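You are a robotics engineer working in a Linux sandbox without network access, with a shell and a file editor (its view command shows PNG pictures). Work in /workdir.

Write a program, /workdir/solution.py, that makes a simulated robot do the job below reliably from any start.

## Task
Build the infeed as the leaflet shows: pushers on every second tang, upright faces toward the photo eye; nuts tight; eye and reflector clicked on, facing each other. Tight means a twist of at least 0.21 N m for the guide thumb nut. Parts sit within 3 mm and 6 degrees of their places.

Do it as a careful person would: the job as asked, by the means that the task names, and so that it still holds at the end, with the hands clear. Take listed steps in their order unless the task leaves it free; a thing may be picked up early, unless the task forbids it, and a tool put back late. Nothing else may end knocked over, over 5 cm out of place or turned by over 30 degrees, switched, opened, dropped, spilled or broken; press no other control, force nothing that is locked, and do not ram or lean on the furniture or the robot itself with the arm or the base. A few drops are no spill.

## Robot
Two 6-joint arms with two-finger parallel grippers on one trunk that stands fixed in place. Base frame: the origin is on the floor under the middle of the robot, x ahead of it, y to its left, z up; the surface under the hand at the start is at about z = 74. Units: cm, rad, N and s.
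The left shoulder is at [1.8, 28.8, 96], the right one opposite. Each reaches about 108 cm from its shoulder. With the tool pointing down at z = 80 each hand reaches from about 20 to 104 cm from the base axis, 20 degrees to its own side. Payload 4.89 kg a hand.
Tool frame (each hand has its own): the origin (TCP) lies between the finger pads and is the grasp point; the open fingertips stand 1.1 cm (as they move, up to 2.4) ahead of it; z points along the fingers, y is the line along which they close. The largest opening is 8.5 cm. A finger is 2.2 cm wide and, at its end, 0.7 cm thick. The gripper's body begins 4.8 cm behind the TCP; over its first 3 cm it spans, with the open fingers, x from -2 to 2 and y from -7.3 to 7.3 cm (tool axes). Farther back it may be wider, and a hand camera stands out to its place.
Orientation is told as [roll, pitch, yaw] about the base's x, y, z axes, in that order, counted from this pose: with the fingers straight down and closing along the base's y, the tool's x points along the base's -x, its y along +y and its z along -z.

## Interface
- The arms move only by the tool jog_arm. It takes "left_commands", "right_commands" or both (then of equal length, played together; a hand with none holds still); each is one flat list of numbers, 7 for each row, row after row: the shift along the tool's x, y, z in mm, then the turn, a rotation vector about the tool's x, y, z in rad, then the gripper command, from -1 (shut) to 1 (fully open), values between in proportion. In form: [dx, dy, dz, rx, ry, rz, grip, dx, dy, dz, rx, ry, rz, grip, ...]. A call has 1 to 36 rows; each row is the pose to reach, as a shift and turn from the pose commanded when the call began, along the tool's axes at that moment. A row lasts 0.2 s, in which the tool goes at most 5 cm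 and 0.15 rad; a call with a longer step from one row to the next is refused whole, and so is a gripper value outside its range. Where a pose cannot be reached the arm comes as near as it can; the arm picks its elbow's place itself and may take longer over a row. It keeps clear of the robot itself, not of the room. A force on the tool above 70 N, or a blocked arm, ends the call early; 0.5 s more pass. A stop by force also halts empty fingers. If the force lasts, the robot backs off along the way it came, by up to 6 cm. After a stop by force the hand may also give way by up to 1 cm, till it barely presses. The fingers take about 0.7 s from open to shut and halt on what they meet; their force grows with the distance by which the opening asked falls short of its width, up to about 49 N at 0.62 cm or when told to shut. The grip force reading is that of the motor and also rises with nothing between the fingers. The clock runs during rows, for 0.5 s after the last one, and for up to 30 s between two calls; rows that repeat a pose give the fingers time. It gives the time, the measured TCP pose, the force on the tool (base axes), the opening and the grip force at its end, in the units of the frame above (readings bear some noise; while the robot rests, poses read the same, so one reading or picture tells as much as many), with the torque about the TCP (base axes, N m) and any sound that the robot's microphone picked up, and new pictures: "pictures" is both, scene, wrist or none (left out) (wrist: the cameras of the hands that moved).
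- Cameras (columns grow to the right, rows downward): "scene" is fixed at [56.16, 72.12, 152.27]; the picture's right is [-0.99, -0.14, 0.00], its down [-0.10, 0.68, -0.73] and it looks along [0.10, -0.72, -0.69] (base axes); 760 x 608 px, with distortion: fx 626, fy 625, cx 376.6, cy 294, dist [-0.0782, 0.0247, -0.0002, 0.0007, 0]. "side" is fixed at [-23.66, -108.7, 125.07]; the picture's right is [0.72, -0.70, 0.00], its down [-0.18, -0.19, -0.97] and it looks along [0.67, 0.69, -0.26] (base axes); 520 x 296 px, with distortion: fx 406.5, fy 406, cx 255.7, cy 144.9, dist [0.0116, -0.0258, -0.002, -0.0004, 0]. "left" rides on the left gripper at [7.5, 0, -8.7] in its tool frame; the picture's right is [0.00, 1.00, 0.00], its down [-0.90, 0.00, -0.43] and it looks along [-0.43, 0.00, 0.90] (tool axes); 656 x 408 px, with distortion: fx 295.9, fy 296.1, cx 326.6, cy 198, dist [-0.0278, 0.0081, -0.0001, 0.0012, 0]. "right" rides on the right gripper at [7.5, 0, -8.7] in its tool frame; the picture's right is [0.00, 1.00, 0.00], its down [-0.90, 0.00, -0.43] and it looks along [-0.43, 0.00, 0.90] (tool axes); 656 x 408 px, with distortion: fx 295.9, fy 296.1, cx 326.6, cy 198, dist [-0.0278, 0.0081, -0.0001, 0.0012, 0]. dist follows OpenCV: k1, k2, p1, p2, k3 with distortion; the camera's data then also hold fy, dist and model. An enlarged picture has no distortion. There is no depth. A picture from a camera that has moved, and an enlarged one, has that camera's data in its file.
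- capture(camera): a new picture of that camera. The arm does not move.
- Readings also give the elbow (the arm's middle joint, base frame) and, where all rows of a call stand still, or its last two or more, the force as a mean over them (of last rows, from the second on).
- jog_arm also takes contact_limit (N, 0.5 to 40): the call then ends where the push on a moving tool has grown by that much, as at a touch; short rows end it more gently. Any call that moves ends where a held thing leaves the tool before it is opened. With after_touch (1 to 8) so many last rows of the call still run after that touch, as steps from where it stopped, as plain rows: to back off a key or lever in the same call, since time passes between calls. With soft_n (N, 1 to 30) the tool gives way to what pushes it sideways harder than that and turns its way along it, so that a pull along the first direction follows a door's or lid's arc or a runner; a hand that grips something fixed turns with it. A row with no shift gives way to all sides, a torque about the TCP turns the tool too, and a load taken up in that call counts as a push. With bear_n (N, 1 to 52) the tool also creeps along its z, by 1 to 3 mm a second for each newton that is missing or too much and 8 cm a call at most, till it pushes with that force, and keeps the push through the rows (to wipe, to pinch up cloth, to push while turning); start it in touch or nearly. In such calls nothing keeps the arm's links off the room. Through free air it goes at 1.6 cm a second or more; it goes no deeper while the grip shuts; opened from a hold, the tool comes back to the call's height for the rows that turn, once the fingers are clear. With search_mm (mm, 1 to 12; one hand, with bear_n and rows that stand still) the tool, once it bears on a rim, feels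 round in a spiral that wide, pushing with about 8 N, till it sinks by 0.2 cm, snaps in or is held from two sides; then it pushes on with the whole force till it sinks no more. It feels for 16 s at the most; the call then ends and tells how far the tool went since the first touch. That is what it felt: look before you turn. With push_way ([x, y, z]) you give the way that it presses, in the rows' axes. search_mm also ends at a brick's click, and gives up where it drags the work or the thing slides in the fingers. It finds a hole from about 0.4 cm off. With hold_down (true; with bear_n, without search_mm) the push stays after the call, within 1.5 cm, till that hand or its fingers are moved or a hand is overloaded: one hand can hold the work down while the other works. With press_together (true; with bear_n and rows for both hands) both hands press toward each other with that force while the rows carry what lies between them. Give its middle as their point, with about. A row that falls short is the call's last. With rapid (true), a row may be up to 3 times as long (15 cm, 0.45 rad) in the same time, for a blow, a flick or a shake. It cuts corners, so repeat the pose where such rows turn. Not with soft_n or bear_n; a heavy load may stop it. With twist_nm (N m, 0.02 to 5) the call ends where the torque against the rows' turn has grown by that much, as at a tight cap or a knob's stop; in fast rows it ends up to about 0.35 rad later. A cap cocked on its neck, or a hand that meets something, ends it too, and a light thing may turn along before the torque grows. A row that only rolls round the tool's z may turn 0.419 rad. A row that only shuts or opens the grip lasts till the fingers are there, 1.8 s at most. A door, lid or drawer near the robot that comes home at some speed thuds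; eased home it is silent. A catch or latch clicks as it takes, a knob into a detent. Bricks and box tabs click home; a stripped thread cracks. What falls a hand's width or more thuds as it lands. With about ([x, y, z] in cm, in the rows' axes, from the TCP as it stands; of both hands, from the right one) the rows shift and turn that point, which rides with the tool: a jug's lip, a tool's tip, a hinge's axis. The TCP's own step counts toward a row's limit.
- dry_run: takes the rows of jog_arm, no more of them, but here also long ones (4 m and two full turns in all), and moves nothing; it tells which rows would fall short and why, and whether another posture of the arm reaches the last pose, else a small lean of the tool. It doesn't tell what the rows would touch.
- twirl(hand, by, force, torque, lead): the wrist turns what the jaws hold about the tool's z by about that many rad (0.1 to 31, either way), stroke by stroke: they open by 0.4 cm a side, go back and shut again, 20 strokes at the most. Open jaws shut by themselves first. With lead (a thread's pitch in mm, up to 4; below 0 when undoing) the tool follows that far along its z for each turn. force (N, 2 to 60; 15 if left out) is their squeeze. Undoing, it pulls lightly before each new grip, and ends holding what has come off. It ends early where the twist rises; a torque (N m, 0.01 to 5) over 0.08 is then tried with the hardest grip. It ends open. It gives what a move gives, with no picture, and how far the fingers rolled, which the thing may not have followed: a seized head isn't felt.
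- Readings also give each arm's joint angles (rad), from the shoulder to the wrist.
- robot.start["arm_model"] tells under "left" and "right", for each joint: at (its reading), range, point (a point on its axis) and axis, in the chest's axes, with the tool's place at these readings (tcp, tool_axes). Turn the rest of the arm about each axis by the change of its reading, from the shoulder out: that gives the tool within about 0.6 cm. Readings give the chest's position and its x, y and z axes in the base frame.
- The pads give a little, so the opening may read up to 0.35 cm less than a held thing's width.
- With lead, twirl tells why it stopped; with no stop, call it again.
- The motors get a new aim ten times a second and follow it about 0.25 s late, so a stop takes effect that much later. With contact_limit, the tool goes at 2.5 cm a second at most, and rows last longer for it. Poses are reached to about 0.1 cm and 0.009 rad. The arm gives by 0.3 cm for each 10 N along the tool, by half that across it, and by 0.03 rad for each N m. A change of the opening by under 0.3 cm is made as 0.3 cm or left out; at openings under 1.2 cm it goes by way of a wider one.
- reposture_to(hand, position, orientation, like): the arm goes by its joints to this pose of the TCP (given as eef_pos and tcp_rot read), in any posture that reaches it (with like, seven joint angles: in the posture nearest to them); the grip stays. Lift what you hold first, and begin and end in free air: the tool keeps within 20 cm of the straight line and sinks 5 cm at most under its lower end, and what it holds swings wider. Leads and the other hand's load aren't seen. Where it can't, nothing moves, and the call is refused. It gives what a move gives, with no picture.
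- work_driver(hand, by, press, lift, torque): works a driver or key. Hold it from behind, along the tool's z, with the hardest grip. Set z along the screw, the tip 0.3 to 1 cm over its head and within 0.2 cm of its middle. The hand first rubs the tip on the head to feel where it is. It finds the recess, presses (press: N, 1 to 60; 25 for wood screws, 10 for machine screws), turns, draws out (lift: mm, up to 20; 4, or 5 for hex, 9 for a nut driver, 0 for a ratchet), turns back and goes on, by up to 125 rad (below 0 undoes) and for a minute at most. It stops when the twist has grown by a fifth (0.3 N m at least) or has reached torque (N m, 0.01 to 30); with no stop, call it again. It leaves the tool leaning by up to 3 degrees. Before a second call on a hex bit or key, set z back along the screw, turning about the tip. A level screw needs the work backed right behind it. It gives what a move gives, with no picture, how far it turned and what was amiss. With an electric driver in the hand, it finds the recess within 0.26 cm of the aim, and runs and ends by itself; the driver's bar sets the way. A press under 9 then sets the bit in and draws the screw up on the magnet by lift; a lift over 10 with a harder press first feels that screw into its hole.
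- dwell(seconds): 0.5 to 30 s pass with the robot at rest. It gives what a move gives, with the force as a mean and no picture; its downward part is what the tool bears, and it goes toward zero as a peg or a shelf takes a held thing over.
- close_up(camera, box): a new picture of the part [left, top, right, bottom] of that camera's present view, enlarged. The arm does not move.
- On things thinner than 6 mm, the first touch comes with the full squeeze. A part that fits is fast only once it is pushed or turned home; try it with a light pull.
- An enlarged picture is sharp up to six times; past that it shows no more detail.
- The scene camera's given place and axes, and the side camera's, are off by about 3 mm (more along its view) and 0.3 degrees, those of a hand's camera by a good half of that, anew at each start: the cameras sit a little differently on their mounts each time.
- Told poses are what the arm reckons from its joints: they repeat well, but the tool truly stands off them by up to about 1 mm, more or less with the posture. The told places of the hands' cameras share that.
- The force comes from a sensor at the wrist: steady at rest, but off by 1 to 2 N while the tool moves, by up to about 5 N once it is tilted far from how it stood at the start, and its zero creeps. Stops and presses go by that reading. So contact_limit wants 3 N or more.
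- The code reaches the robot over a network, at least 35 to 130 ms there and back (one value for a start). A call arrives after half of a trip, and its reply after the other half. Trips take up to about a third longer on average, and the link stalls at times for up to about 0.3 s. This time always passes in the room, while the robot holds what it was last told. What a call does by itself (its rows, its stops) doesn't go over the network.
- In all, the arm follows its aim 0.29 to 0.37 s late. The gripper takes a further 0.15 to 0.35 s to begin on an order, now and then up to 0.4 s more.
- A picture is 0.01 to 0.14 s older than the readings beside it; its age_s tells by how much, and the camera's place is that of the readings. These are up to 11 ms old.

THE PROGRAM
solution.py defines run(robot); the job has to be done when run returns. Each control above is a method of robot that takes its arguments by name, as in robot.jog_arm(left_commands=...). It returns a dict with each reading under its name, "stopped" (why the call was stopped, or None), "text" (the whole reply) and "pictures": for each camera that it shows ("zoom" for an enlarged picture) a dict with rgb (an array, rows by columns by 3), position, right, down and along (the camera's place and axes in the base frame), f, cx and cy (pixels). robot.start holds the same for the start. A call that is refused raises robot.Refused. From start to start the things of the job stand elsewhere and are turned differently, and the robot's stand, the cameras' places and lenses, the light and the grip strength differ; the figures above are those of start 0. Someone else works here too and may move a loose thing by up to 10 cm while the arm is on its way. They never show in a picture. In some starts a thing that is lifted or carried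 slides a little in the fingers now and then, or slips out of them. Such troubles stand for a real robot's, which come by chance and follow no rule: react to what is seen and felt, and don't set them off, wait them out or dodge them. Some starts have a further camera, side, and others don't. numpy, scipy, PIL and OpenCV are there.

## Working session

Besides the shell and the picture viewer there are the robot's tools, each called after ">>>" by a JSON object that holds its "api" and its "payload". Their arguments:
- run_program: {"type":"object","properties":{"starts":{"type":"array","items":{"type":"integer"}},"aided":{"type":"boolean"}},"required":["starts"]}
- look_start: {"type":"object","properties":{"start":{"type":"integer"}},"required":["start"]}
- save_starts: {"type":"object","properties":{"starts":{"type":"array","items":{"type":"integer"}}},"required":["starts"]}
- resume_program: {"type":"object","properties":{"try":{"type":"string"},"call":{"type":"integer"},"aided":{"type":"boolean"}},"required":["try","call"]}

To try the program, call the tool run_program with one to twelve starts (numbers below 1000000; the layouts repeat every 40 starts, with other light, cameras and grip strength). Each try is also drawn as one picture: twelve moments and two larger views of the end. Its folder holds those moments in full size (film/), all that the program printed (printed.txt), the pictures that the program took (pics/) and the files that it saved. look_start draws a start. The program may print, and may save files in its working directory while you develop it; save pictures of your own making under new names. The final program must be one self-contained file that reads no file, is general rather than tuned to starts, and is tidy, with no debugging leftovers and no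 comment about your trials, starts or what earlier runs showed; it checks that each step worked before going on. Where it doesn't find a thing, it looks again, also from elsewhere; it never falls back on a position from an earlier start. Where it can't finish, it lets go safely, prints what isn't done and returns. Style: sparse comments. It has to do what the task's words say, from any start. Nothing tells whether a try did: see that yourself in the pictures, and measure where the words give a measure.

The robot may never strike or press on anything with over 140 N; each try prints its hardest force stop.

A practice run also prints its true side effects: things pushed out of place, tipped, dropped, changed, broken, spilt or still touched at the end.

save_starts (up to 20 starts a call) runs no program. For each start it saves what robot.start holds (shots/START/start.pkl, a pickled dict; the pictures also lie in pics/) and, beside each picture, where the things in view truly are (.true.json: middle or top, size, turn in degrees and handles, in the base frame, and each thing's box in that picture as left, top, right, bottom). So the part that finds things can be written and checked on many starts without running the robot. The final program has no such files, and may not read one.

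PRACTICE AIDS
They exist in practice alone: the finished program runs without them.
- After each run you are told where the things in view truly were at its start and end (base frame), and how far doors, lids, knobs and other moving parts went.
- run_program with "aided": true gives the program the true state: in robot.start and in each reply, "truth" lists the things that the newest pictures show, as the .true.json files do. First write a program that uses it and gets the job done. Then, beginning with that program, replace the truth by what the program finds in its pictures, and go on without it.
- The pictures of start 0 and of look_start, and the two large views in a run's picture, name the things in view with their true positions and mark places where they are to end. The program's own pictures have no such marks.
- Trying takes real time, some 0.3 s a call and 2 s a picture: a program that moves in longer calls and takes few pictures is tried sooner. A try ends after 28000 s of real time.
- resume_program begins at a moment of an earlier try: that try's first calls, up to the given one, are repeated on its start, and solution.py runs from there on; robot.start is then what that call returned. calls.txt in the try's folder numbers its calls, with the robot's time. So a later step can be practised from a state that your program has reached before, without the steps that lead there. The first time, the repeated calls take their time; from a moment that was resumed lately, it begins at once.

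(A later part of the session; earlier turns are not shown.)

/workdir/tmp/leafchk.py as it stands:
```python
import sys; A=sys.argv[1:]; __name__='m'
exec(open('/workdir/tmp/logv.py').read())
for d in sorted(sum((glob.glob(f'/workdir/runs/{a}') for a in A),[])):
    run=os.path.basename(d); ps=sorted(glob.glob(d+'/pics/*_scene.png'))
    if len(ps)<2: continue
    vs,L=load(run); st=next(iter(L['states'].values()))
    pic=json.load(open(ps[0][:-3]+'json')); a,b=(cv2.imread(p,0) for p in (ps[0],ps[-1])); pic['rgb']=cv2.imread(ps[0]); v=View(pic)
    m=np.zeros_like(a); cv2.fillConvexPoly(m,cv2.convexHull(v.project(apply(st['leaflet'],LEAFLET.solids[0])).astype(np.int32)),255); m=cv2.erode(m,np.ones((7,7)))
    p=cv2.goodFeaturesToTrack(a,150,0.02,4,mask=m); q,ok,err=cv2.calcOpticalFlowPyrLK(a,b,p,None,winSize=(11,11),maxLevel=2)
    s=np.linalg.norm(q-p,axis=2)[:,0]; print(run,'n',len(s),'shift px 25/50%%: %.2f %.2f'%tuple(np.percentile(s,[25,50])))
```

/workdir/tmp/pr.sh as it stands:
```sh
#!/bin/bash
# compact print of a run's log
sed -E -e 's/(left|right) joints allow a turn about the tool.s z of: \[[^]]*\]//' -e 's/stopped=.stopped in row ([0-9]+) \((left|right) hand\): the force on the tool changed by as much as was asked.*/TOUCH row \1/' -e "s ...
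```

```bash
cd /workdir && ls && ls runs | tail -20 && cat tmp/tro.sh tmp/ev.sh && tmp/tro.sh 029_start92 | head -80
```

```text
bak
dev
log.txt
pics
runs
shots
solution.py
start0
tmp
025_start79
025_start80
025_start82
025_start83
025_start84
025_start85
026_start81
026_start86
026_start87
026_start93
026_start94
026_start95
027_start94
028_start94
029_start88
029_start89
029_start90
029_start91
029_start92
029_start96
#!/bin/bash
# moves that had a trouble, in full
/workdir/tmp/pr.sh $1 | awk '/MOVE/{if(t)printf "%s",b; b="";t=0} {b=b $0 "\n"} /Trying|Not done|Trace/{t=1} END{if(t)printf "%s",b}' | sed -E 's/; the commanded pose.*//; s/ slide \[0. 0. 0.\]//; s/ +/ /g' | grep -v "twirl\|^LEFT\|TORQUE" | cut -c1-${2:-190}
#!/bin/bash
# events of a run, one line each
/workdir/tmp/pr.sh $1 | grep -E "MOVE|Trying|Not done|LOCATE|NOPLAN|SEARCH" | sed -E 's/; the commanded pose.*//; s/ slide \[0. 0. 0.\]//; s/ t[0-9]+ MOVE/ MOVE/; s/ +/ /g; s/ -> \[[^]]*\]//; s/ open[0-9.]+//; s/Trying again: /  ! /; s/\[ /[/g' | cut -c1-150
#189 t252 MOVE wear strip left [80.3 34.46 74.59] s1.10 -> [80.52 11.74 78.4 ] final w4.8 open6.4 lean 0,0 cost 0.0
 fit inspect wear strip v[88] d[-0.13 0.07 0. ] r[ 0. 0. -0.] s0.83 n222
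 fit take wear strip v[89] d[0.03 0. 0. ] r[ 0. 0. -0.] s0.84 n102
 #195 grip 0.0 -> gap 4.8 47.4 F [-2.2 0.1 4.5]
 fit sight_in_hand wear strip v[90] d[-0.06 0. 0. ] r[0. 0. 0.] s0.52 n74
 fit sight_in_hand wear strip v[90] d[-0.01 -0.12 0.09] r[ 0.1 -3.8 1. ] s0.71 n77
 #199 jog_arm {'contact_limit': 8} tcp [80.37 11.83 84.17] F [ 0.2 -0.1 0.8] gap 3.47 stopped='stopped in row 5 (left hand): the held thing left the tool
Trying again: the wear strip met something over its place
 #199 RECOVER tcp [80.37 11.83 84.17] conveyor [84.02 11.73 78.4 ]
 #201 grip 0.6 -> gap 0.59 0.1 F [0. 0.6 1.1]
 #202 SEARCH wear strip from view 91
 #211 LOCATE wear strip v[91, 92, 93, 94] 10s [79.79 11.78 80.64] down [ 0.1 0.1 -0.99] s1.02
```

```bash
cd /workdir && python tmp/leafchk.py '029*' 2>&1 | tail -20; wc -l dev/*.py
```

```text
029_start88 n 130 shift px 25/50%: 0.03 0.08
029_start89 n 150 shift px 25/50%: 0.05 0.09
029_start90 n 150 shift px 25/50%: 0.02 0.04
029_start91 n 144 shift px 25/50%: 0.04 0.08
029_start92 n 150 shift px 25/50%: 0.01 0.02
029_start96 n 150 shift px 25/50%: 0.05 0.09
    82 dev/a_geom.py
    99 dev/b_shape.py
    48 dev/base0.py
   155 dev/c_parts.py
    43 dev/d_kin.py
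   211 dev/e_fit.py
   457 dev/f_scene.py
   121 dev/g_robot.py
   281 dev/h_plan.py
   479 dev/i_task.py
    39 dev/x_explore.py
    20 dev/x_torque.py
    33 dev/y_inject.py
    28 dev/y_resume.py
    86 dev/z_debug.py
  2182 total
```

```bash
cd /workdir && tmp/ev.sh 029_start92; cat runs/029_start92/printed.txt | head -20; ls runs/029_start92
```

```text
 #63 SEARCH side guide from view 36
 #74 LOCATE side guide v[37, 38, 39, 40] 10s
 #88 LOCATE side guide v[43, 44, 45, 46] 4s [88.78 -23.98 75.03] down [-0. -0. -1.] s1.05
 #94 LOCATE side guide v[43, 47, 48, 49] 4s [76.81 -12.6 75.03] down [-0. -0. -1.] s1.04
#94 MOVE pusher left [60.89 24.02 76.28] s1.20 final w1.6 lean 0,0 cost 0.0
#114 MOVE pusher left [73.09 25.62 76.28] s1.10 final w1.6 lean 0,0 cost 0.0
#133 MOVE pusher left [69.09 5.59 76.28] s1.11 final w1.6 lean 0,0 cost 0.0
#153 MOVE pusher left [75.97 9.09 76.28] s1.13 final w1.6 lean 0,0 cost 1.5
#172 MOVE wear strip left [84.54 50.2 74.59] s1.12 final w4.8 lean 0,0 cost 0.0
#189 MOVE wear strip left [80.3 34.46 74.59] s1.10 final w4.8 lean 0,0 cost 0.0
  ! the wear strip met something over its place
 #202 SEARCH wear strip from view 91
 #211 LOCATE wear strip v[91, 92, 93, 94] 10s [79.79 11.78 80.64] down [0.1 0.1 -0.99] s1.02
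#211 MOVE wear strip left [79.79 11.78 80.64] s1.02 final w4.8 lean 8,0 cost 0.7
#229 MOVE side guide left [76.81 -12.6 75.03] s1.04 final w0.4 lean 0,0 cost 0.0
#246 MOVE side guide right [88.78 -23.98 75.03] s1.05 final w0.4 lean 8,8 cost 1.7
#264 MOVE thumb nut left [67.64 10.41 75.6 ] s1.10 final w2.8 lean 0,0 cost 0.0
#290 MOVE thumb nut left [96.69 1.73 75.6 ] s1.05 staging w2.8 lean 24,24 cost 5.0
#303 MOVE thumb nut right [68.02 8.77 75.6 ] s1.02 final w2.8 lean 0,0 cost 0.0
#329 MOVE thumb nut right [99.86 -12.44 75.6 ] s1.08 staging w2.8 lean 18,18 cost 4.8
#342 MOVE thumb nut left [70.97 -15.24 75.6 ] s1.07 final w2.8 lean 0,0 cost 0.0
#368 NOPLAN thumb nut 0s
 #368 SEARCH thumb nut from view 143
 #382 LOCATE thumb nut v[145, 146, 147, 148] 6s
#390 MOVE thumb nut left [75.17 -4.39 75.6 ] s1.08 final w2.8 lean 0,0 cost 0.5
#415 MOVE photo eye right [61.54 -23.12 75.18] s1.11 staging w3.6 lean 45,45 cost 8.1
#429 MOVE photo eye right [70.97 -15.24 75.8 ] s1.09 final w2.4 lean 0,0 cost 0.4
#450 MOVE reflector right [69.29 -5.55 75.06] s1.19 staging w2.4 lean 37,52 cost 7.2
#463 MOVE reflector right [70.97 -15.24 75.8 ] s1.13 final w2.4 lean 0,0 cost 0.0
Trying again: the wear strip met something over its place
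real time 1038 cpu 78 MB 508
calls.txt
film
film.png
log.pkl
log.txt
pics
printed.txt
solution.py
```

```bash
cd /workdir && cat dev/i_task.py
```

```text
# ---------------------------------------------------------------- the job

LEAD_IN = {PUSHER: 1.63, STRIP: 2.6, GUIDE: 1.41, NUT: 1.04, EYE: 1.24, REFLECTOR: 1.24}
SEATED = {PUSHER: 0.55, STRIP: 0.55, GUIDE: 0.55, NUT: 1.5, EYE: 0.8, REFLECTOR: 0.8}
THREAD_PITCH = 1.25
NUT_TORQUE = 0.35


class Job:
    def __init__(self, robot):
        readings = dict(robot.start)
        self.arms = [Arm(robot, hand, readings) for hand in HANDS]
        self.scene = Scene()
        self.busy = set(self.arms)
        self.lost_at = None
        self.searches = 0

    # ---- moving

    def travel(self, arm, goal, load=None):
        """Goes to a pose over the top of everything on the bench and clear of the leaflet."""
        for other in self.busy - {arm}:
            self.park(other)
        self.busy.add(arm)
        self.fly(arm, goal, load)

    def park(self, arm):
        self.busy.discard(arm)
        self.fly(arm, pose((52, arm.side * 55, 104), tool_turn(0)))

    def fly(self, arm, goal, load=None):
        """Rises over all that lies on the bench and goes to the goal, round the front of the leaflet if need be."""
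        scene = self.scene
        bodies = [(gripper_shape(round(max(arm.gap, arm.opening), 1)), np.eye(4))] + ([load] if load else [])
        level = max([SAFE] + [apply(part.T, part.kind.shape.corners)[:, 2].max() + 1.5 for part in scene.loose])
        known = scene.leaflet is not None
        tall = known and Room([(LEAFLET, scene.leaflet), (SURROUNDINGS, scene.conveyor)])
        ahead = scene.leaflet[:3, 1] if known else X

        def raised(T, back=0.0):
            lowest = min(apply(T @ H, shape.corners)[:, 2].min() for shape, H in bodies) - 1.0 * bool(load)
            return arm.within_reach(shifted(T, Z * max(level - lowest, 0) - back * ahead), 0.3)

        def room(T):
            return min(tall.clearance(shape, T @ H, 3.0) for shape, H in bodies) if known else 3.0

        def clear(T):
            return next((U for U in (raised(T, back) for back in np.arange(0, 30, 0.7)) if room(U) > 0.9), raised(T))

        ends = corners = [clear(arm.aim), clear(goal)]
        depths = [T[:3, 3] @ ahead for T in ends]
        for limit in max(depths) - np.arange(0, 50, 2.0):
            corners = [raised(T, max(depth - limit, 0)) for T, depth in zip(ends, depths)]
            if all(room(raised(T)) > 2.5 for T in [corners[0], *arm.line(*corners, 1.5)]):
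                break
        else:
            raise Trouble(f"the {arm.hand} arm has no way past the leaflet")
        rise = np.arange(2.5, ends[0][2, 3] - arm.aim[2, 3], 2.5)
        path = [arm.within_reach(shifted(arm.aim, up * Z), 0.1) for up in rise]
        for A, B in zip([ends[0], *corners], [*corners, ends[1]]):
            if np.abs(A - B).max() > 0.01:
                path += [A, *map(raised, arm.line(A, B, 4.2))]
        stopped = arm.move(*path, ends[1], step=4.8)
        if stopped:
            raise Trouble(f"the {arm.hand} arm was stopped on its way: {stopped}")

    def retreat(self, arm):
        """Draws the open fingers back along their length."""
        arm.move(*(arm.within_reach(backed(arm.aim, by), 0.1) for by in (2.5, 5, 7.5)))

    # ---- looking

    def survey(self):
        scene, views = self.scene, {arm: [] for arm in self.arms}
        for spots in (((76, 58), (80, 32), (76, 8)), ((66, 44), (70, 18), (66, -6))):
            for arm in self.arms:
                for x, y in spots:
                    self.travel(arm, pose((x, arm.side * y, 104), tool_turn(-arm.side * np.pi / 2)))
                    views[arm].append(arm.view())
            if scene.find_conveyor(sum(views.values(), [])):
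                break
        else:
            raise Trouble("the conveyor was not found")
        scene.find_leaflet(sum(views.values(), []))
        places = [self.calibrate(arm, views[arm]) for arm in self.arms[::-1]]
        scene.conveyor = pose(np.mean(places, 0)[:3, 3], rot(Z * np.mean([heading(T[:, 0]) for T in places])))
        scene.find_leaflet(sum(views.values(), []))
        scene.observe(sum(views.values(), []))

    def calibrate(self, arm, views):
        conveyor = self.scene.conveyor
        for height in (15, 13, 17):
            looks = []
            for way in (arm.side, -arm.side):
                self.travel(arm, pose(apply(conveyor, (1.7 - 3 * way, 0, height)), tool_turn(-way * np.pi / 2)))
                ends = (apply(conveyor, rectangle(x, 0, 1, 5, 5)) for x in (-9, 12))
                looks.append([arm.view()] + [arm.view(end, 0) for end in ends])
            arm.correction, T, score = calibrate(looks, CONVEYOR, conveyor)
            if score > 0.6:
                views += [look[0] for look in looks]
                for view in views:
                    view.T = view.told @ arm.correction
                return T
        raise Trouble(f"the {arm.hand} camera could not be set against the conveyor")

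    def nearest_arm(self, spot):
        arm = min(self.arms, key=lambda arm: np.linalg.norm(arm.kin.base - spot) - 8 * (arm in self.busy))
        arm.opening = OPEN
        return arm

    def search(self, kind, everywhere=False):
        """Looks over the bench until all parts of a sort are known, first where one was lost."""
        def sought(sort):
            return scene.lacks(sort) or everywhere and sort is kind

        scene, tried = self.scene, []
        spots = [apply(scene.conveyor, (x, y, 0)) for x in (-8, 10, 28, 48, -28, -48) for y in (-15, 9)]
        if self.lost_at is not None:
            spots.sort(key=lambda spot: np.linalg.norm(spot - self.lost_at))
            spots = [self.lost_at + by * X for by in (0, 8, -8)] + spots
        for count, spot in enumerate(spots, self.searches):
            arm = self.nearest_arm(spot)
            self.travel(arm, pose((*spot[:2], TABLE + 19), tool_turn((-1) ** count * np.pi / 2)))
            view = arm.view()
            scene.review([view])
            scene.find_nuts([view])
            for lost in filter(sought, KIT):
                for pixels in Evidence(scene, view, lost).patches(*((12, 300) if lost.long else (0.8, 35)))[:2]:
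                    place = view.ground([pixels.mean(0)], TABLE + 3)[0]
                    fresh = all(was is not lost or np.linalg.norm(place - at) > 3 for was, at in tried)
                    if fresh and sought(lost):
                        tried.append((lost, place))
                        ray = None if lost.long else view.ground([pixels.mean(0)] * 2, TABLE + np.c_[[0, 8]])
                        scene.locate([view] + self.look_round(place, ray), lost, pixels)
            if not sought(kind):
                break
        self.searches += 1

    def find_again(self, part, everywhere=False):
        self.scene.loose.remove(part)
        self.lost_at = part.middle
        self.search(part.kind, everywhere)

    def look_round(self, place, points):
        """Pictures of a place from three sides."""
        arm, views = self.nearest_arm(place), []
        for yaw in sorted((-1.75, 0, 1.75), reverse=bool(yaw_and_lean(arm.aim)[0] > 0)):
            turn = tool_turn(yaw)
            self.travel(arm, pose((*(place + 3 * turn[:, 0])[:2], SAFE + (9 if points is None else 3)), turn))
            views.append(arm.view(points, 4))
        return views

    def close_view(self, arm, kind, T):
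        return arm.view(None if kind.long else apply(T, kind.shape.corners), 1.2)

    def inspect(self, arm, part):
        """Measures a loose part from above, and what lies round it. False if it lies otherwise than was thought."""
        scene, kind = self.scene, part.kind
        scene.loose.remove(part)
        views = [arm.view()]
        if not kind.long:
            views.append(self.close_view(arm, kind, part.T))
        found = first = scene.settle(views, part, 0.8 if kind.long else 0.5, scene.bodies())
        if kind in (EYE, REFLECTOR) or found.score < 0.95 and not kind.long:
            found = scene.reconsider(views, found if found.score else Part(kind, part.T), scene.bodies())
        if found.score < 0.8:
            raise Trouble(f"the {kind.name} is no longer where it was")
        scene.built.append(found)
        scene.observe(views[:1])
        scene.built.remove(found)
        part.T, part.score = found.T, found.score
        scene.loose.append(part)
        return np.linalg.norm(rotvec(inv(first.T) @ found.T)) < 0.3

    def sight_in_hand(self, arm, kind, H):
        """The pose of the held part in the tool's frame; it may have slid along the pads."""
        views, others = [self.close_view(arm, kind, arm.tool @ H)], self.scene.bodies()
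        frame, swing = arm.tool @ pose((0, 0, finger_reach(arm.gap) - 0.8)), 0.015 * kind.long
        T, score, _ = fit(views, kind.shape, arm.tool @ H, (0.2, 0.12, 0, 0, 0, swing), others, frame)
        if score < 0.7 or kind.long:
            slid, slid_score, _ = fit(views, kind.shape, arm.tool @ H, (0.4, 0.12, 0.4, 0, 0.12, swing), others, frame)
            if slid_score > score + 0.08:
                T, score = slid, slid_score
        if score < (0.5 if kind is NUT else 0.58):
            raise Trouble(f"the {kind.name} has slid between the fingers")
        return inv(arm.tool) @ T

    def seen_conveyor(self, view, others):
        """The shift that brings the known scene onto a picture; it makes up for the arm's own small errors."""
        scene = self.scene
        others = others + [part.body for part in scene.built + scene.loose]
        seen, score, _ = fit([view], CONVEYOR, scene.conveyor, (0.2, 0.2, 0.1, 0, 0, 0), others)
        return seen @ inv(scene.conveyor) if score > 0.5 else np.eye(4)

    def check_place(self, arm, kind, place):
        """How far above its place the part is seen."""
        view = arm.view()
        place = self.seen_conveyor(view, [(kind.shape, place)]) @ place
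        views, frame = [view] if kind.long else [self.close_view(arm, kind, place)], place @ pose(kind.shape.middle)
        seated, raised = (fit(views, kind.shape, place, (0.1, 0.1, up, 0, pitch * kind.long, 0.01 * kind.long),
                              self.scene.bodies(), frame) for up, pitch in ((0.3, 0), (1.2, 0.06)))
        T, score, _ = raised if raised[1] > seated[1] + 0.06 * (kind is not NUT) else seated
        if score < 0.55:
            raise Trouble(f"the {kind.name} is not seen on its place")
        return apply(T - place, kind.shape.middle)[2]

    # ---- handling

    def take(self, move):
        """Looks at the part from close by and grips it. Gives the move as it then stands."""
        arm, part, scene = move.arm, move.part, self.scene
        kind, tool = part.kind, move.pick.tools[move.index]
        arm.opening = OPEN
        self.travel(arm, backed(tool, np.clip((SAFE - tool[2, 3] + 1.5) / -tool[2, 2], 7, 12)))
        move = self.inspect(arm, part) and Planner(scene, self.arms, part).renewed(move)
        if not move:
            return None
        scene.loose.remove(part)
        tool = move.pick.tools[move.index]
        arm.move(arm.within_reach(backed(tool, 7), 0.1), opening=move.opening, hold=3)
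        if arm.move(arm.within_reach(backed(tool, 3.5), 0.1), tool, step=1.0, hold=1, contact_limit=8):
            raise Trouble(f"the fingers met something on the way to the {kind.name}")
        freedom = (0.6, 0.6, 0, 0, 0, 0) if kind.turned else (0.25, 0.25, 0, 0, 0, 0.25 / kind.shape.radius)
        seen, score, count = fit([self.close_view(arm, kind, part.T)], kind.shape, part.T, freedom, scene.bodies())
        if count < 25:
            seen = part.T
        elif score < 0.5:
            raise Trouble(f"the {kind.name} is not between the fingers")
        if move.width == EDGE_SPAN:
            arm.move(backed(tool, -0.15))
        arm.grip(0)
        if not max(move.width - 0.45, 0.04) < arm.gap < move.width + 0.3 + move.pick.slack:
            raise Trouble(f"the {kind.name} is not held as it should be")
        error = (inv(arm.tool) @ seen @ inv(part.T) @ tool)[:3, 3]
        move.H = pose(error * [1, 0, 1]) @ inv(move.grasp)
        return move

    def bring(self, move):
        """Lifts the part and holds it over its place."""
        arm, kind = move.arm, move.part.kind
        clear = [shifted(arm.aim, move.slide * t + up * Z) for t, up in ((0, 0.3), (1, 0.3), (1, 3))]
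        if arm.move(*clear, step=1.0, contact_limit=15):
            raise Trouble(f"the {kind.name} did not come up freely")
        self.fly(arm, move.place.held @ move.grasp, (kind.shape, move.H))

    def set_down(self, move, held, T, release):
        """Lowers the held part till it bears on the bench."""
        arm, part = move.arm, move.part
        tool = held @ inv(move.H)
        stages = [arm.within_reach(shifted(tool, up * Z), 0.1) for up in (6, 3, 1.2) if tool[2, 3] + up < arm.aim[2, 3]]
        if not arm.move(*stages, step=1.0, contact_limit=6):
            arm.move(shifted(tool, -0.6 * Z), step=0.2, contact_limit=4)
        if not arm.holds:
            raise Trouble(f"the {part.kind.name} has slipped out")
        part.T = T
        self.scene.loose.append(part)
        self.let_go(arm, release)

    def let_go(self, arm, opening):
        arm.grip(opening)
        self.retreat(arm)

    def turn_over(self, move):
        """Tips the hand, lets a guide roll from its edges onto the lower finger, and slides it off onto its base."""
        arm, low = move.arm, move.tipped(*TIP_LOW)
        if arm.move(move.tipped(0, TIP_BACK[1]), move.tipped(*TIP_HIGH), step=2.0, hold=2):
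            raise Trouble("the side guide could not be tipped")
        arm.move(opening=EDGE_SPAN + 0.6, hold=4)
        arm.grip(0)
        if not arm.holds or arm.move(move.tipped(*TIP_BACK), shifted(low, 8 * Z), step=2.0):
            raise Trouble("the side guide was lost as it was turned over")
        if not arm.move(shifted(low, 1.2 * Z), step=1.0, contact_limit=6):
            arm.move(shifted(low, -0.6 * Z), step=0.2, contact_limit=4)
        arm.move(shifted(arm.aim, 0.25 * Z))
        arm.grip(arm.gap + 0.6)
        arm.move(backed(arm.aim, 3.5), step=0.4)
        self.retreat(arm)
        self.lost_at = low[:3, 3]
        self.search(GUIDE)

    def line_up(self, move, H, height):
        """Holds the part so high over its place, by what the camera sees of both. Gives the tool's pose there."""
        arm, kind = move.arm, move.part.kind
        tool = move.place.held @ inv(H)
        for _ in range(3):
            if arm.move(arm.within_reach(shifted(tool, height * Z), 0.1), step=1.0, hold=1, contact_limit=8):
                raise Trouble(f"the {kind.name} met something over its place")
            H = self.sight_in_hand(arm, kind, move.H)
            before, tool = tool, self.seen_conveyor(arm.view(), [(kind.shape, arm.tool @ H)]) @ move.place.held @ inv(H)
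            if np.abs(apply(tool @ H, kind.shape.corners) - apply(before @ H, kind.shape.corners)).max() < 0.35:
                break
        arm.move(arm.within_reach(shifted(tool, (height - 0.3) * Z), 0.1), step=0.5, hold=1, contact_limit=8)
        return tool

    def insert(self, move):
        """Lowers the part onto its tang, studs or peg. Gives the tool's pose for the part's place."""
        arm, kind = move.arm, move.part.kind
        mouth = move.place.T[2, 3] + LEAD_IN[kind] - move.place.held[2, 3]
        for _ in range(3):
            tool = self.line_up(move, self.sight_in_hand(arm, kind, move.H), mouth + 0.7)
            arm.move(shifted(tool, -0.15 * Z * (kind is not STRIP)), step=0.2, contact_limit=8)
            if arm.tool[2, 3] - tool[2, 3] > SEATED[kind]:
                arm.move(hold=10, bear_n=10, search_mm=4, push_way=list(map(float, -arm.tool[2, :3])))
            if arm.tool[2, 3] - tool[2, 3] < SEATED[kind]:
                return tool
            arm.move(arm.within_reach(shifted(arm.aim, (mouth + 1.5) * Z), 0.1), step=1.0, hold=1)
        raise Trouble(f"the {kind.name} does not go onto its place")

    def twirl_tight(self, arm, seat):
        """Twirls a nut down its stud, keeping the fingers level with its head. Tells whether it came tight."""
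        for height in (0.55, 0.25, 0.1, 0.1, 0.1, 0.1):
            reply = arm.call("twirl", hand=arm.hand, by=31, force=20, torque=NUT_TORQUE, lead=THREAD_PITCH)
            arm.opening, stopped = arm.gap, reply["stopped"] or ""
            slipped_at = re.search(r"at about ([\d.]+) N m", stopped)
            if "torque asked" in stopped or slipped_at and float(slipped_at[1]) > 0.8 * NUT_TORQUE:
                return True
            arm.move(pose(seat[:3, 3] + height * Z, arm.aim[:3, :3]), step=0.5, contact_limit=8)
        return False

    def screw_down(self, move, seat):
        arm = move.arm
        for _ in range(3):
            tight = self.twirl_tight(arm, seat)
            self.let_go(arm, move.release)
            self.fly(arm, backed(seat, 7.5))
            height = self.check_place(arm, NUT, move.place.T)
            if tight and height < 0.35:
                return
            arm.move(shifted(seat, max(height - 0.2, 0) * Z), step=1.0, contact_limit=8)
        self.retreat(arm)
        raise Stuck("a thumb nut does not come tight on the guide")

    def click_on(self, arm, kind):
        for force in (48, 52, 52):
            arm.move(hold=15, bear_n=force, push_way=list(map(float, -arm.tool[2, :3])))
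            if arm.snapped:
                return
        raise Trouble(f"the {kind.name} did not click on")

    def build_in(self, move):
        arm, part, kind = move.arm, move.part, move.part.kind
        arm.snapped = False
        seat = self.insert(move)
        if kind is NUT:
            self.screw_down(move, seat)
        else:
            if kind in (EYE, REFLECTOR):
                self.click_on(arm, kind)
            self.let_go(arm, move.release)
            if self.check_place(arm, kind, move.place.T) > 0.55:
                raise Trouble(f"the {kind.name} stands too high")
        part.T = move.place.T
        self.scene.built.append(part)

    def recover(self, move):
        """Puts the part back where it lay if it is still held, and frees the hand."""
        arm, held = move.arm, shifted(move.pick.held, move.slide)
        arm.move(hold=3)
        if arm.holds and move.H is not None:
            with contextlib.suppress(Trouble):
                if np.linalg.norm((arm.tool @ move.H - held)[:3, 3]) > 3.5:
                    self.fly(arm, held @ move.grasp, (move.part.kind.shape, move.H))
                self.set_down(move, held, shifted(move.pick.T, move.slide), move.opening)
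            if arm.holds:
                arm.move(shifted(arm.aim, (TABLE + 1 - arm.aim[2, 3]) * Z), step=0.5, contact_limit=5)
        self.lost_at = arm.tool[:3, 3]
        if not arm.opening or arm.tool[2, 3] < SAFE:
            self.let_go(arm, max(arm.opening, min(arm.gap + 0.6, OPEN)))

    def carry_out(self, move):
        try:
            taken = self.take(move)
            if taken:
                move = taken
                self.bring(move)
                if move.place.final:
                    self.build_in(move)
                elif move.overturns:
                    self.turn_over(move)
                else:
                    self.set_down(move, move.place.held, move.place.T, move.release)
                    if move.part.kind.rest(move.part.T)[0] @ move.part.T[2, :3] > -0.99:
                        self.find_again(move.part)
        except Trouble as trouble:
            print("Trying again:", trouble)
            self.scene.failed_grasps.append(move.pick.tools[move.index])
            self.recover(move)
            self.search(move.part.kind)

    # ---- the order of work

    def open_places(self, kind):
        return [T for T in places_for(kind, self.scene.conveyor)
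                if all(part.kind is not kind or np.linalg.norm((part.T - T)[:3, 3]) > 1 for part in self.scene.built)]

    def count_in(self, kind):
        """Counts as built what is seen to sit on its place already."""
        marks = kind.shape.corners * (Z if kind.turned else 1)
        for part, T in itertools.product(list(self.scene.loose), self.open_places(kind)):
            if part.kind is kind and any(np.abs(apply(part.T - T @ twin, marks)).max() < 0.3 for twin in kind.twins):
                self.scene.loose.remove(part)
                self.scene.built.append(Part(kind, T, part.score))

    def shut_in(self, part):
        """Whether the finished infeed would leave no way to take this part."""
        scene = self.scene
        if np.linalg.norm(apply(inv(scene.conveyor), part.middle)[:2] / [24, 13]) > 1:
            return False
        finished = [(kind.shape, T) for kind in KIT for T in places_for(kind, scene.conveyor)]
        planner = Planner(scene, self.arms, part, bodies=finished + [(CONVEYOR, scene.conveyor)])
        return not planner.cheapest(planner.pick, [planner.pick])

    def next_move(self, kind):
        """The best move for a part of this sort, or for one that has to go out of the way first."""
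        scene = self.scene

        def planner_for(part):
            return Planner(scene, self.arms, part, self.open_places(part.kind))

        def aside(parts):
            return next(filter(None, (planner_for(part).aside() for part in parts)), None)

        def distance(part):
            return min([7] + [Room([part.body]).clearance(*planner.part.body, 7) for planner in planners])

        def cheapest(moves, limit=np.inf):
            moves = [move for move in moves if move and move.cost < limit]
            return min(moves, key=lambda move: move.cost + 0.4 * (move.arm not in self.busy), default=None)

        planners = [planner_for(part) for part in scene.loose if part.kind is kind]
        neighbours = sorted((part for part in scene.loose if part.kind is not kind), key=distance)
        return (aside(part for part in scene.loose if part.kind is not PUSHER and self.shut_in(part))
                or cheapest(planner.best() for planner in planners if planner.part.middle[2] > TABLE + DECK - 1)
                or cheapest(map(Planner.direct, planners), STAGING_COST)
                or cheapest(map(Planner.best, planners))
                or aside(part for part in neighbours if distance(part) < 7))

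    def fit_all(self, kind):
        scene, idle = self.scene, 0
        for _ in range(5 * KIT[kind] + 12):
            self.count_in(kind)
            if not self.open_places(kind) or idle > 3:
                break
            move = self.next_move(kind)
            idle = 0 if move else idle + 1
            known = [part for part in scene.loose if part.kind is kind]
            try:
                if move:
                    self.carry_out(move)
                elif known:
                    self.find_again(known[idle % len(known)], everywhere=idle == 2)
                else:
                    self.search(kind)
            except Trouble as trouble:
                print("Trying again:", trouble)
        if self.open_places(kind):
            fate = "was not found" if scene.lacks(kind) else "could not be brought to its place"
            raise Stuck(f"a {kind.name} {fate}")

    def build(self):
        self.survey()
        for kind in filter(self.scene.lacks, KIT):
            with contextlib.suppress(Trouble):
                self.search(kind)
        for kind in KIT:
            self.fit_all(kind)


def run(robot):
    job = Job(robot)
    try:
        job.build()
    except (Trouble, Stuck) as reason:
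        left = {kind: count - sum(part.kind is kind for part in job.scene.built) for kind, count in KIT.items()}
        listed = ", ".join(f"{count} x {kind.name}" for kind, count in left.items() if count)
        print(f"Not done: {reason}. Still to fit: {listed}.")
    for arm in list(job.busy):
        with contextlib.suppress(Trouble):
            job.park(arm)
```

View /workdir/runs/029_start92/film.png

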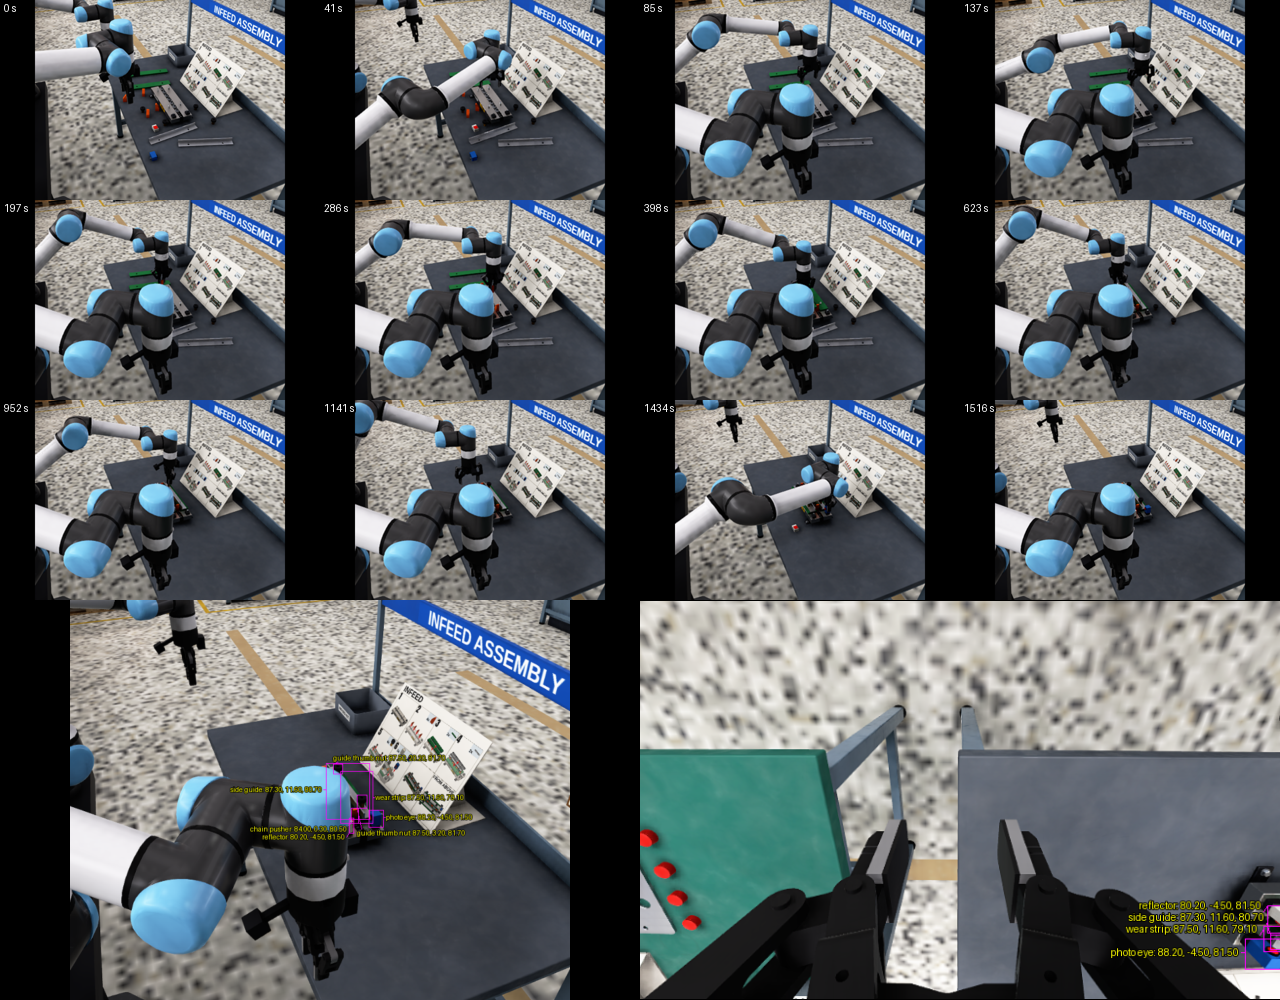

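```bash
cd /workdir && tmp/pr.sh 029_start92 | sed -n '/#94 .*MOVE/,/#229/p' | sed -E 's/ +/ /g' | cut -c1-170 | head -90
```

```text
#94 t131 MOVE pusher left [60.89 24.02 76.28] s1.20 -> [84.05 23.16 78.18] final w1.6 open3.2 lean 0,0 slide [0. 0. 0.] cost 0.0
 fit inspect pusher v[50, 51] d[-0.13 0. 0. ] r[0. 0. 0.3] s0.84 n206
 fit take pusher v[52] d[ 0.02 -0.03 0. ] r[ 0. 0. -0.4] s0.88 n94
 #102 grip 0.0 -> gap 1.6 47.4 F [-0.1 -0.5 0.7]
 fit sight_in_hand pusher v[53] d[-0. 0.01 0. ] r[ 0. 0. -0.] s0.80 n50
 fit sight_in_hand pusher v[54] d[0.01 0.01 0. ] r[-0. 0. -0.] s0.79 n50
 fit seen_conveyor conveyor v[55] d[-0.07 0.01 -0.03] r[0. 0. 0.] s0.83 n294
 #111 grip 3.2 -> gap 3.2 0.1 F [-0.2 -0.3 1.2]
 fit seen_conveyor conveyor v[56] d[-0.08 0.01 -0.01] r[0. 0. 0.] s0.84 n593
 fit check_place pusher v[57] d[-0.05 0.04 0.17] r[0. 0. 0.] s0.92 n117
 fit check_place pusher v[57] d[-0.05 0.04 0.16] r[0. 0. 0.] s0.92 n117
#114 t156 MOVE pusher left [73.09 25.62 76.28] s1.10 -> [84. 0.3 78.18] final w1.6 open3.2 lean 0,0 slide [0. 0. 0.] cost 0.0
 fit inspect pusher v[58, 59] d[0. 0.1 0. ] r[ 0. 0. -0.8] s0.87 n216
 fit take pusher v[60] d[0. 0.03 0. ] r[ 0. 0. -0.1] s0.87 n94
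 #121 grip 0.0 -> gap 1.6 47.7 F [0. 0.4 0.9]
 fit sight_in_hand pusher v[61] d[ 0.03 0.01 -0. ] r[-0. -0. 0.] s0.83 n64
 fit sight_in_hand pusher v[62] d[ 0.04 0.01 -0. ] r[ 0. -0. 0.] s0.80 n64
 fit seen_conveyor conveyor v[63] d[-0.01 -0.01 0.04] r[0. 0. 0.] s0.81 n373
 #130 grip 3.2 -> gap 3.2 0.0 F [-1. 0.4 1.4]
 fit seen_conveyor conveyor v[64] d[ 0. -0.01 0.03] r[0. 0. 0.] s0.81 n443
 fit check_place pusher v[65] d[-0.07 -0. 0.21] r[0. 0. 0.] s0.92 n112
 fit check_place pusher v[65] d[-0.07 -0. 0.2 ] r[0. 0. 0.] s0.92 n112
#133 t181 MOVE pusher left [69.09 5.59 76.28] s1.11 -> [84.03 15.54 78.18] final w1.6 open3.2 lean 0,0 slide [0. 0. 0.] cost 0.0
 fit inspect pusher v[66, 67] d[-0.03 -0.05 0. ] r[ 0. 0. -1.3] s0.82 n215
 fit take pusher v[68] d[ 0.01 -0.01 0. ] r[ 0. 0. -0.8] s0.86 n97
 #140 grip 0.0 -> gap 1.6 47.8 F [-0.4 -0.3 1.7]
 fit sight_in_hand pusher v[69] d[-0.04 0.01 -0. ] r[-0. -0. 0.] s0.83 n43
 fit sight_in_hand pusher v[70] d[-0.03 0.01 -0. ] r[-0. 0. -0.] s0.81 n45
 fit seen_conveyor conveyor v[71] d[-0. -0.02 0.01] r[0. 0. 0.] s0.86 n349
 #150 grip 3.2 -> gap 3.2 0.0 F [-0.8 0.3 0.8]
 fit seen_conveyor conveyor v[72] d[-0. -0.04 0.04] r[0. 0. 0.] s0.85 n467
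 fit check_place pusher v[73] d[0.06 0.02 0.2 ] r[0. 0. 0.] s0.89 n114
 fit check_place pusher v[73] d[0.06 0.02 0.22] r[0. 0. 0.] s0.89 n113
#153 t207 MOVE pusher left [75.97 9.09 76.28] s1.13 -> [84.01 7.92 78.18] final w1.6 open2.6 lean 0,0 slide [0. 0. 0.] cost 1.5
 fit inspect pusher v[74, 75] d[-0. 0. 0.] r[ 0. 0. -0.4] s0.88 n228
 fit take pusher v[76] d[ 0.04 -0.03 0. ] r[ 0. 0. -0.3] s0.93 n87
 #160 grip 0.0 -> gap 1.6 48.0 F [-0.3 -0.3 1.6]
 fit sight_in_hand pusher v[77] d[-0.01 0. 0. ] r[0. 0. 0.] s0.82 n29
 fit sight_in_hand pusher v[78] d[-0.01 0.01 0. ] r[ 0. 0. -0.] s0.83 n29
 fit seen_conveyor conveyor v[79] d[ 0.04 0.03 -0.04] r[0. 0. 0.] s0.79 n325
 #169 grip 3.2 -> gap 3.2 0.1 F [-0.2 0.5 1.1]
 fit seen_conveyor conveyor v[80] d[-0. -0.01 0.02] r[0. 0. 0.] s0.77 n535
 fit check_place pusher v[81] d[ 0.08 -0.03 0.3 ] r[0. 0. 0.] s0.86 n114
 fit check_place pusher v[81] d[ 0.07 -0.03 0.28] r[0. 0. 0.] s0.87 n114
#172 t231 MOVE wear strip left [84.54 50.2 74.59] s1.12 -> [87.52 11.73 78.4 ] final w4.8 open6.4 lean 0,0 slide [0. 0. 0.] cost 0.0
 fit inspect wear strip v[82] d[ 0.13 -0.07 0. ] r[ 0. 0. -0.] s0.78 n222
 fit take wear strip v[83] d[-0.06 -0.02 0. ] r[0. 0. 0.] s0.89 n104
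 #178 grip 0.0 -> gap 4.8 47.3 F [0.5 0. 1.7]
 fit sight_in_hand wear strip v[84] d[-0. -0.02 0. ] r[0. 0. 0.4] s0.80 n74
 fit sight_in_hand wear strip v[84] d[-0. -0.01 0. ] r[0. 0.1 0.3] s0.80 n74
 fit sight_in_hand wear strip v[85] d[-0. -0.01 -0. ] r[0. 0. 0.3] s0.79 n74
 fit sight_in_hand wear strip v[85] d[-0. -0.01 0. ] r[0. 0.1 0.3] s0.79 n74
 fit seen_conveyor conveyor v[86] d[ 0.01 0.01 -0.01] r[0. 0. 0.] s0.82 n182
 #187 grip 6.4 -> gap 6.44 0.1 F [-0.2 0.2 1.7]
 fit seen_conveyor conveyor v[87] d[ 0. -0.01 0.02] r[0. 0. 0.] s0.76 n431
 fit check_place wear strip v[87] d[-0.03 -0.04 0.12] r[ 0. 0. -0.4] s0.94 n214
 fit check_place wear strip v[87] d[-0.02 -0.04 0.16] r[-0. 0.2 -0.4] s0.95 n214
#189 t252 MOVE wear strip left [80.3 34.46 74.59] s1.10 -> [80.52 11.74 78.4 ] final w4.8 open6.4 lean 0,0 slide [0. 0. 0.] cost 0.0
 fit inspect wear strip v[88] d[-0.13 0.07 0. ] r[ 0. 0. -0.] s0.83 n222
 fit take wear strip v[89] d[0.03 0. 0. ] r[ 0. 0. -0.] s0.84 n102
 #195 grip 0.0 -> gap 4.8 47.4 F [-2.2 0.1 4.5]
 fit sight_in_hand wear strip v[90] d[-0.06 0. 0. ] r[0. 0. 0.] s0.52 n74
 fit sight_in_hand wear strip v[90] d[-0.01 -0.12 0.09] r[ 0.1 -3.8 1. ] s0.71 n77
 #199 jog_arm {'contact_limit': 8} tcp [80.37 11.83 84.17] F [ 0.2 -0.1 0.8] gap 3.47 stopped='stopped in row 5 (left hand): the held thing left the tool; the commanded p
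Trying again: the wear strip met something over its place
 #199 RECOVER tcp [80.37 11.83 84.17] conveyor [84.02 11.73 78.4 ]
 #201 grip 0.6 -> gap 0.59 0.1 F [0. 0.6 1.1]
 #202 SEARCH wear strip from view 91
 #211 LOCATE wear strip v[91, 92, 93, 94] 10s [79.79 11.78 80.64] down [ 0.1 0.1 -0.99] s1.02
#211 t287 MOVE wear strip left [79.79 11.78 80.64] s1.02 -> [80.52 11.74 78.4 ] final w4.8 open6.4 lean 8,0 slide [0. 0. 0.] cost 0.7
 fit inspect wear strip v[95] d[ 0.02 -0.02 0. ] r[ 0. -0. -0.2] s0.79 n209
 fit take wear strip v[96] d[0.02 0.04 0. ] r[ 0. -0. -0.] s0.79 n104
 #217 grip 0.0 -> gap 4.8 47.7 F [-0.6 -0.3 0.9]
 fit sight_in_hand wear strip v[97] d[ 0.02 -0. 0. ] r[ 0. -0. -0.] s0.77 n72
 fit sight_in_hand wear strip v[97] d[ 0.02 -0. 0.04] r[-0. 1.2 0. ] s0.83 n72
 fit sight_in_hand wear strip v[98] d[ 0.02 -0. 0. ] r[ 0. 0. -0.] s0.76 n72
 fit sight_in_hand wear strip v[98] d[ 0.02 -0.01 0.03] r[-0. 1.1 0.1] s0.82 n72
 fit seen_conveyor conveyor v[99] d[-0.03 -0.03 0.09] r[0. 0. 0.] s0.85 n114
 #227 grip 6.4 -> gap 6.44 0.1 F [-0.8 -0.3 0.8]
 fit seen_conveyor conveyor v[100] d[-0. -0.01 -0.01] r[0. 0. 0.] s0.77 n404
 fit check_place wear strip v[100] d[-0.05 -0.03 0.07] r[ 0. 0. -0.2] s0.93 n214
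 fit check_place wear strip v[100] d[-0.05 -0.03 0.16] r[ 0. 0.5 -0.2] s0.94 n214
#229 t312 MOVE side guide left [ 76.81 -12.6 75.03] s1.04 -> [87.52 11.73 79.59] final w0.4 open2.0 lean 0,0 slide [0. 0. 0.] cost 0.0
```

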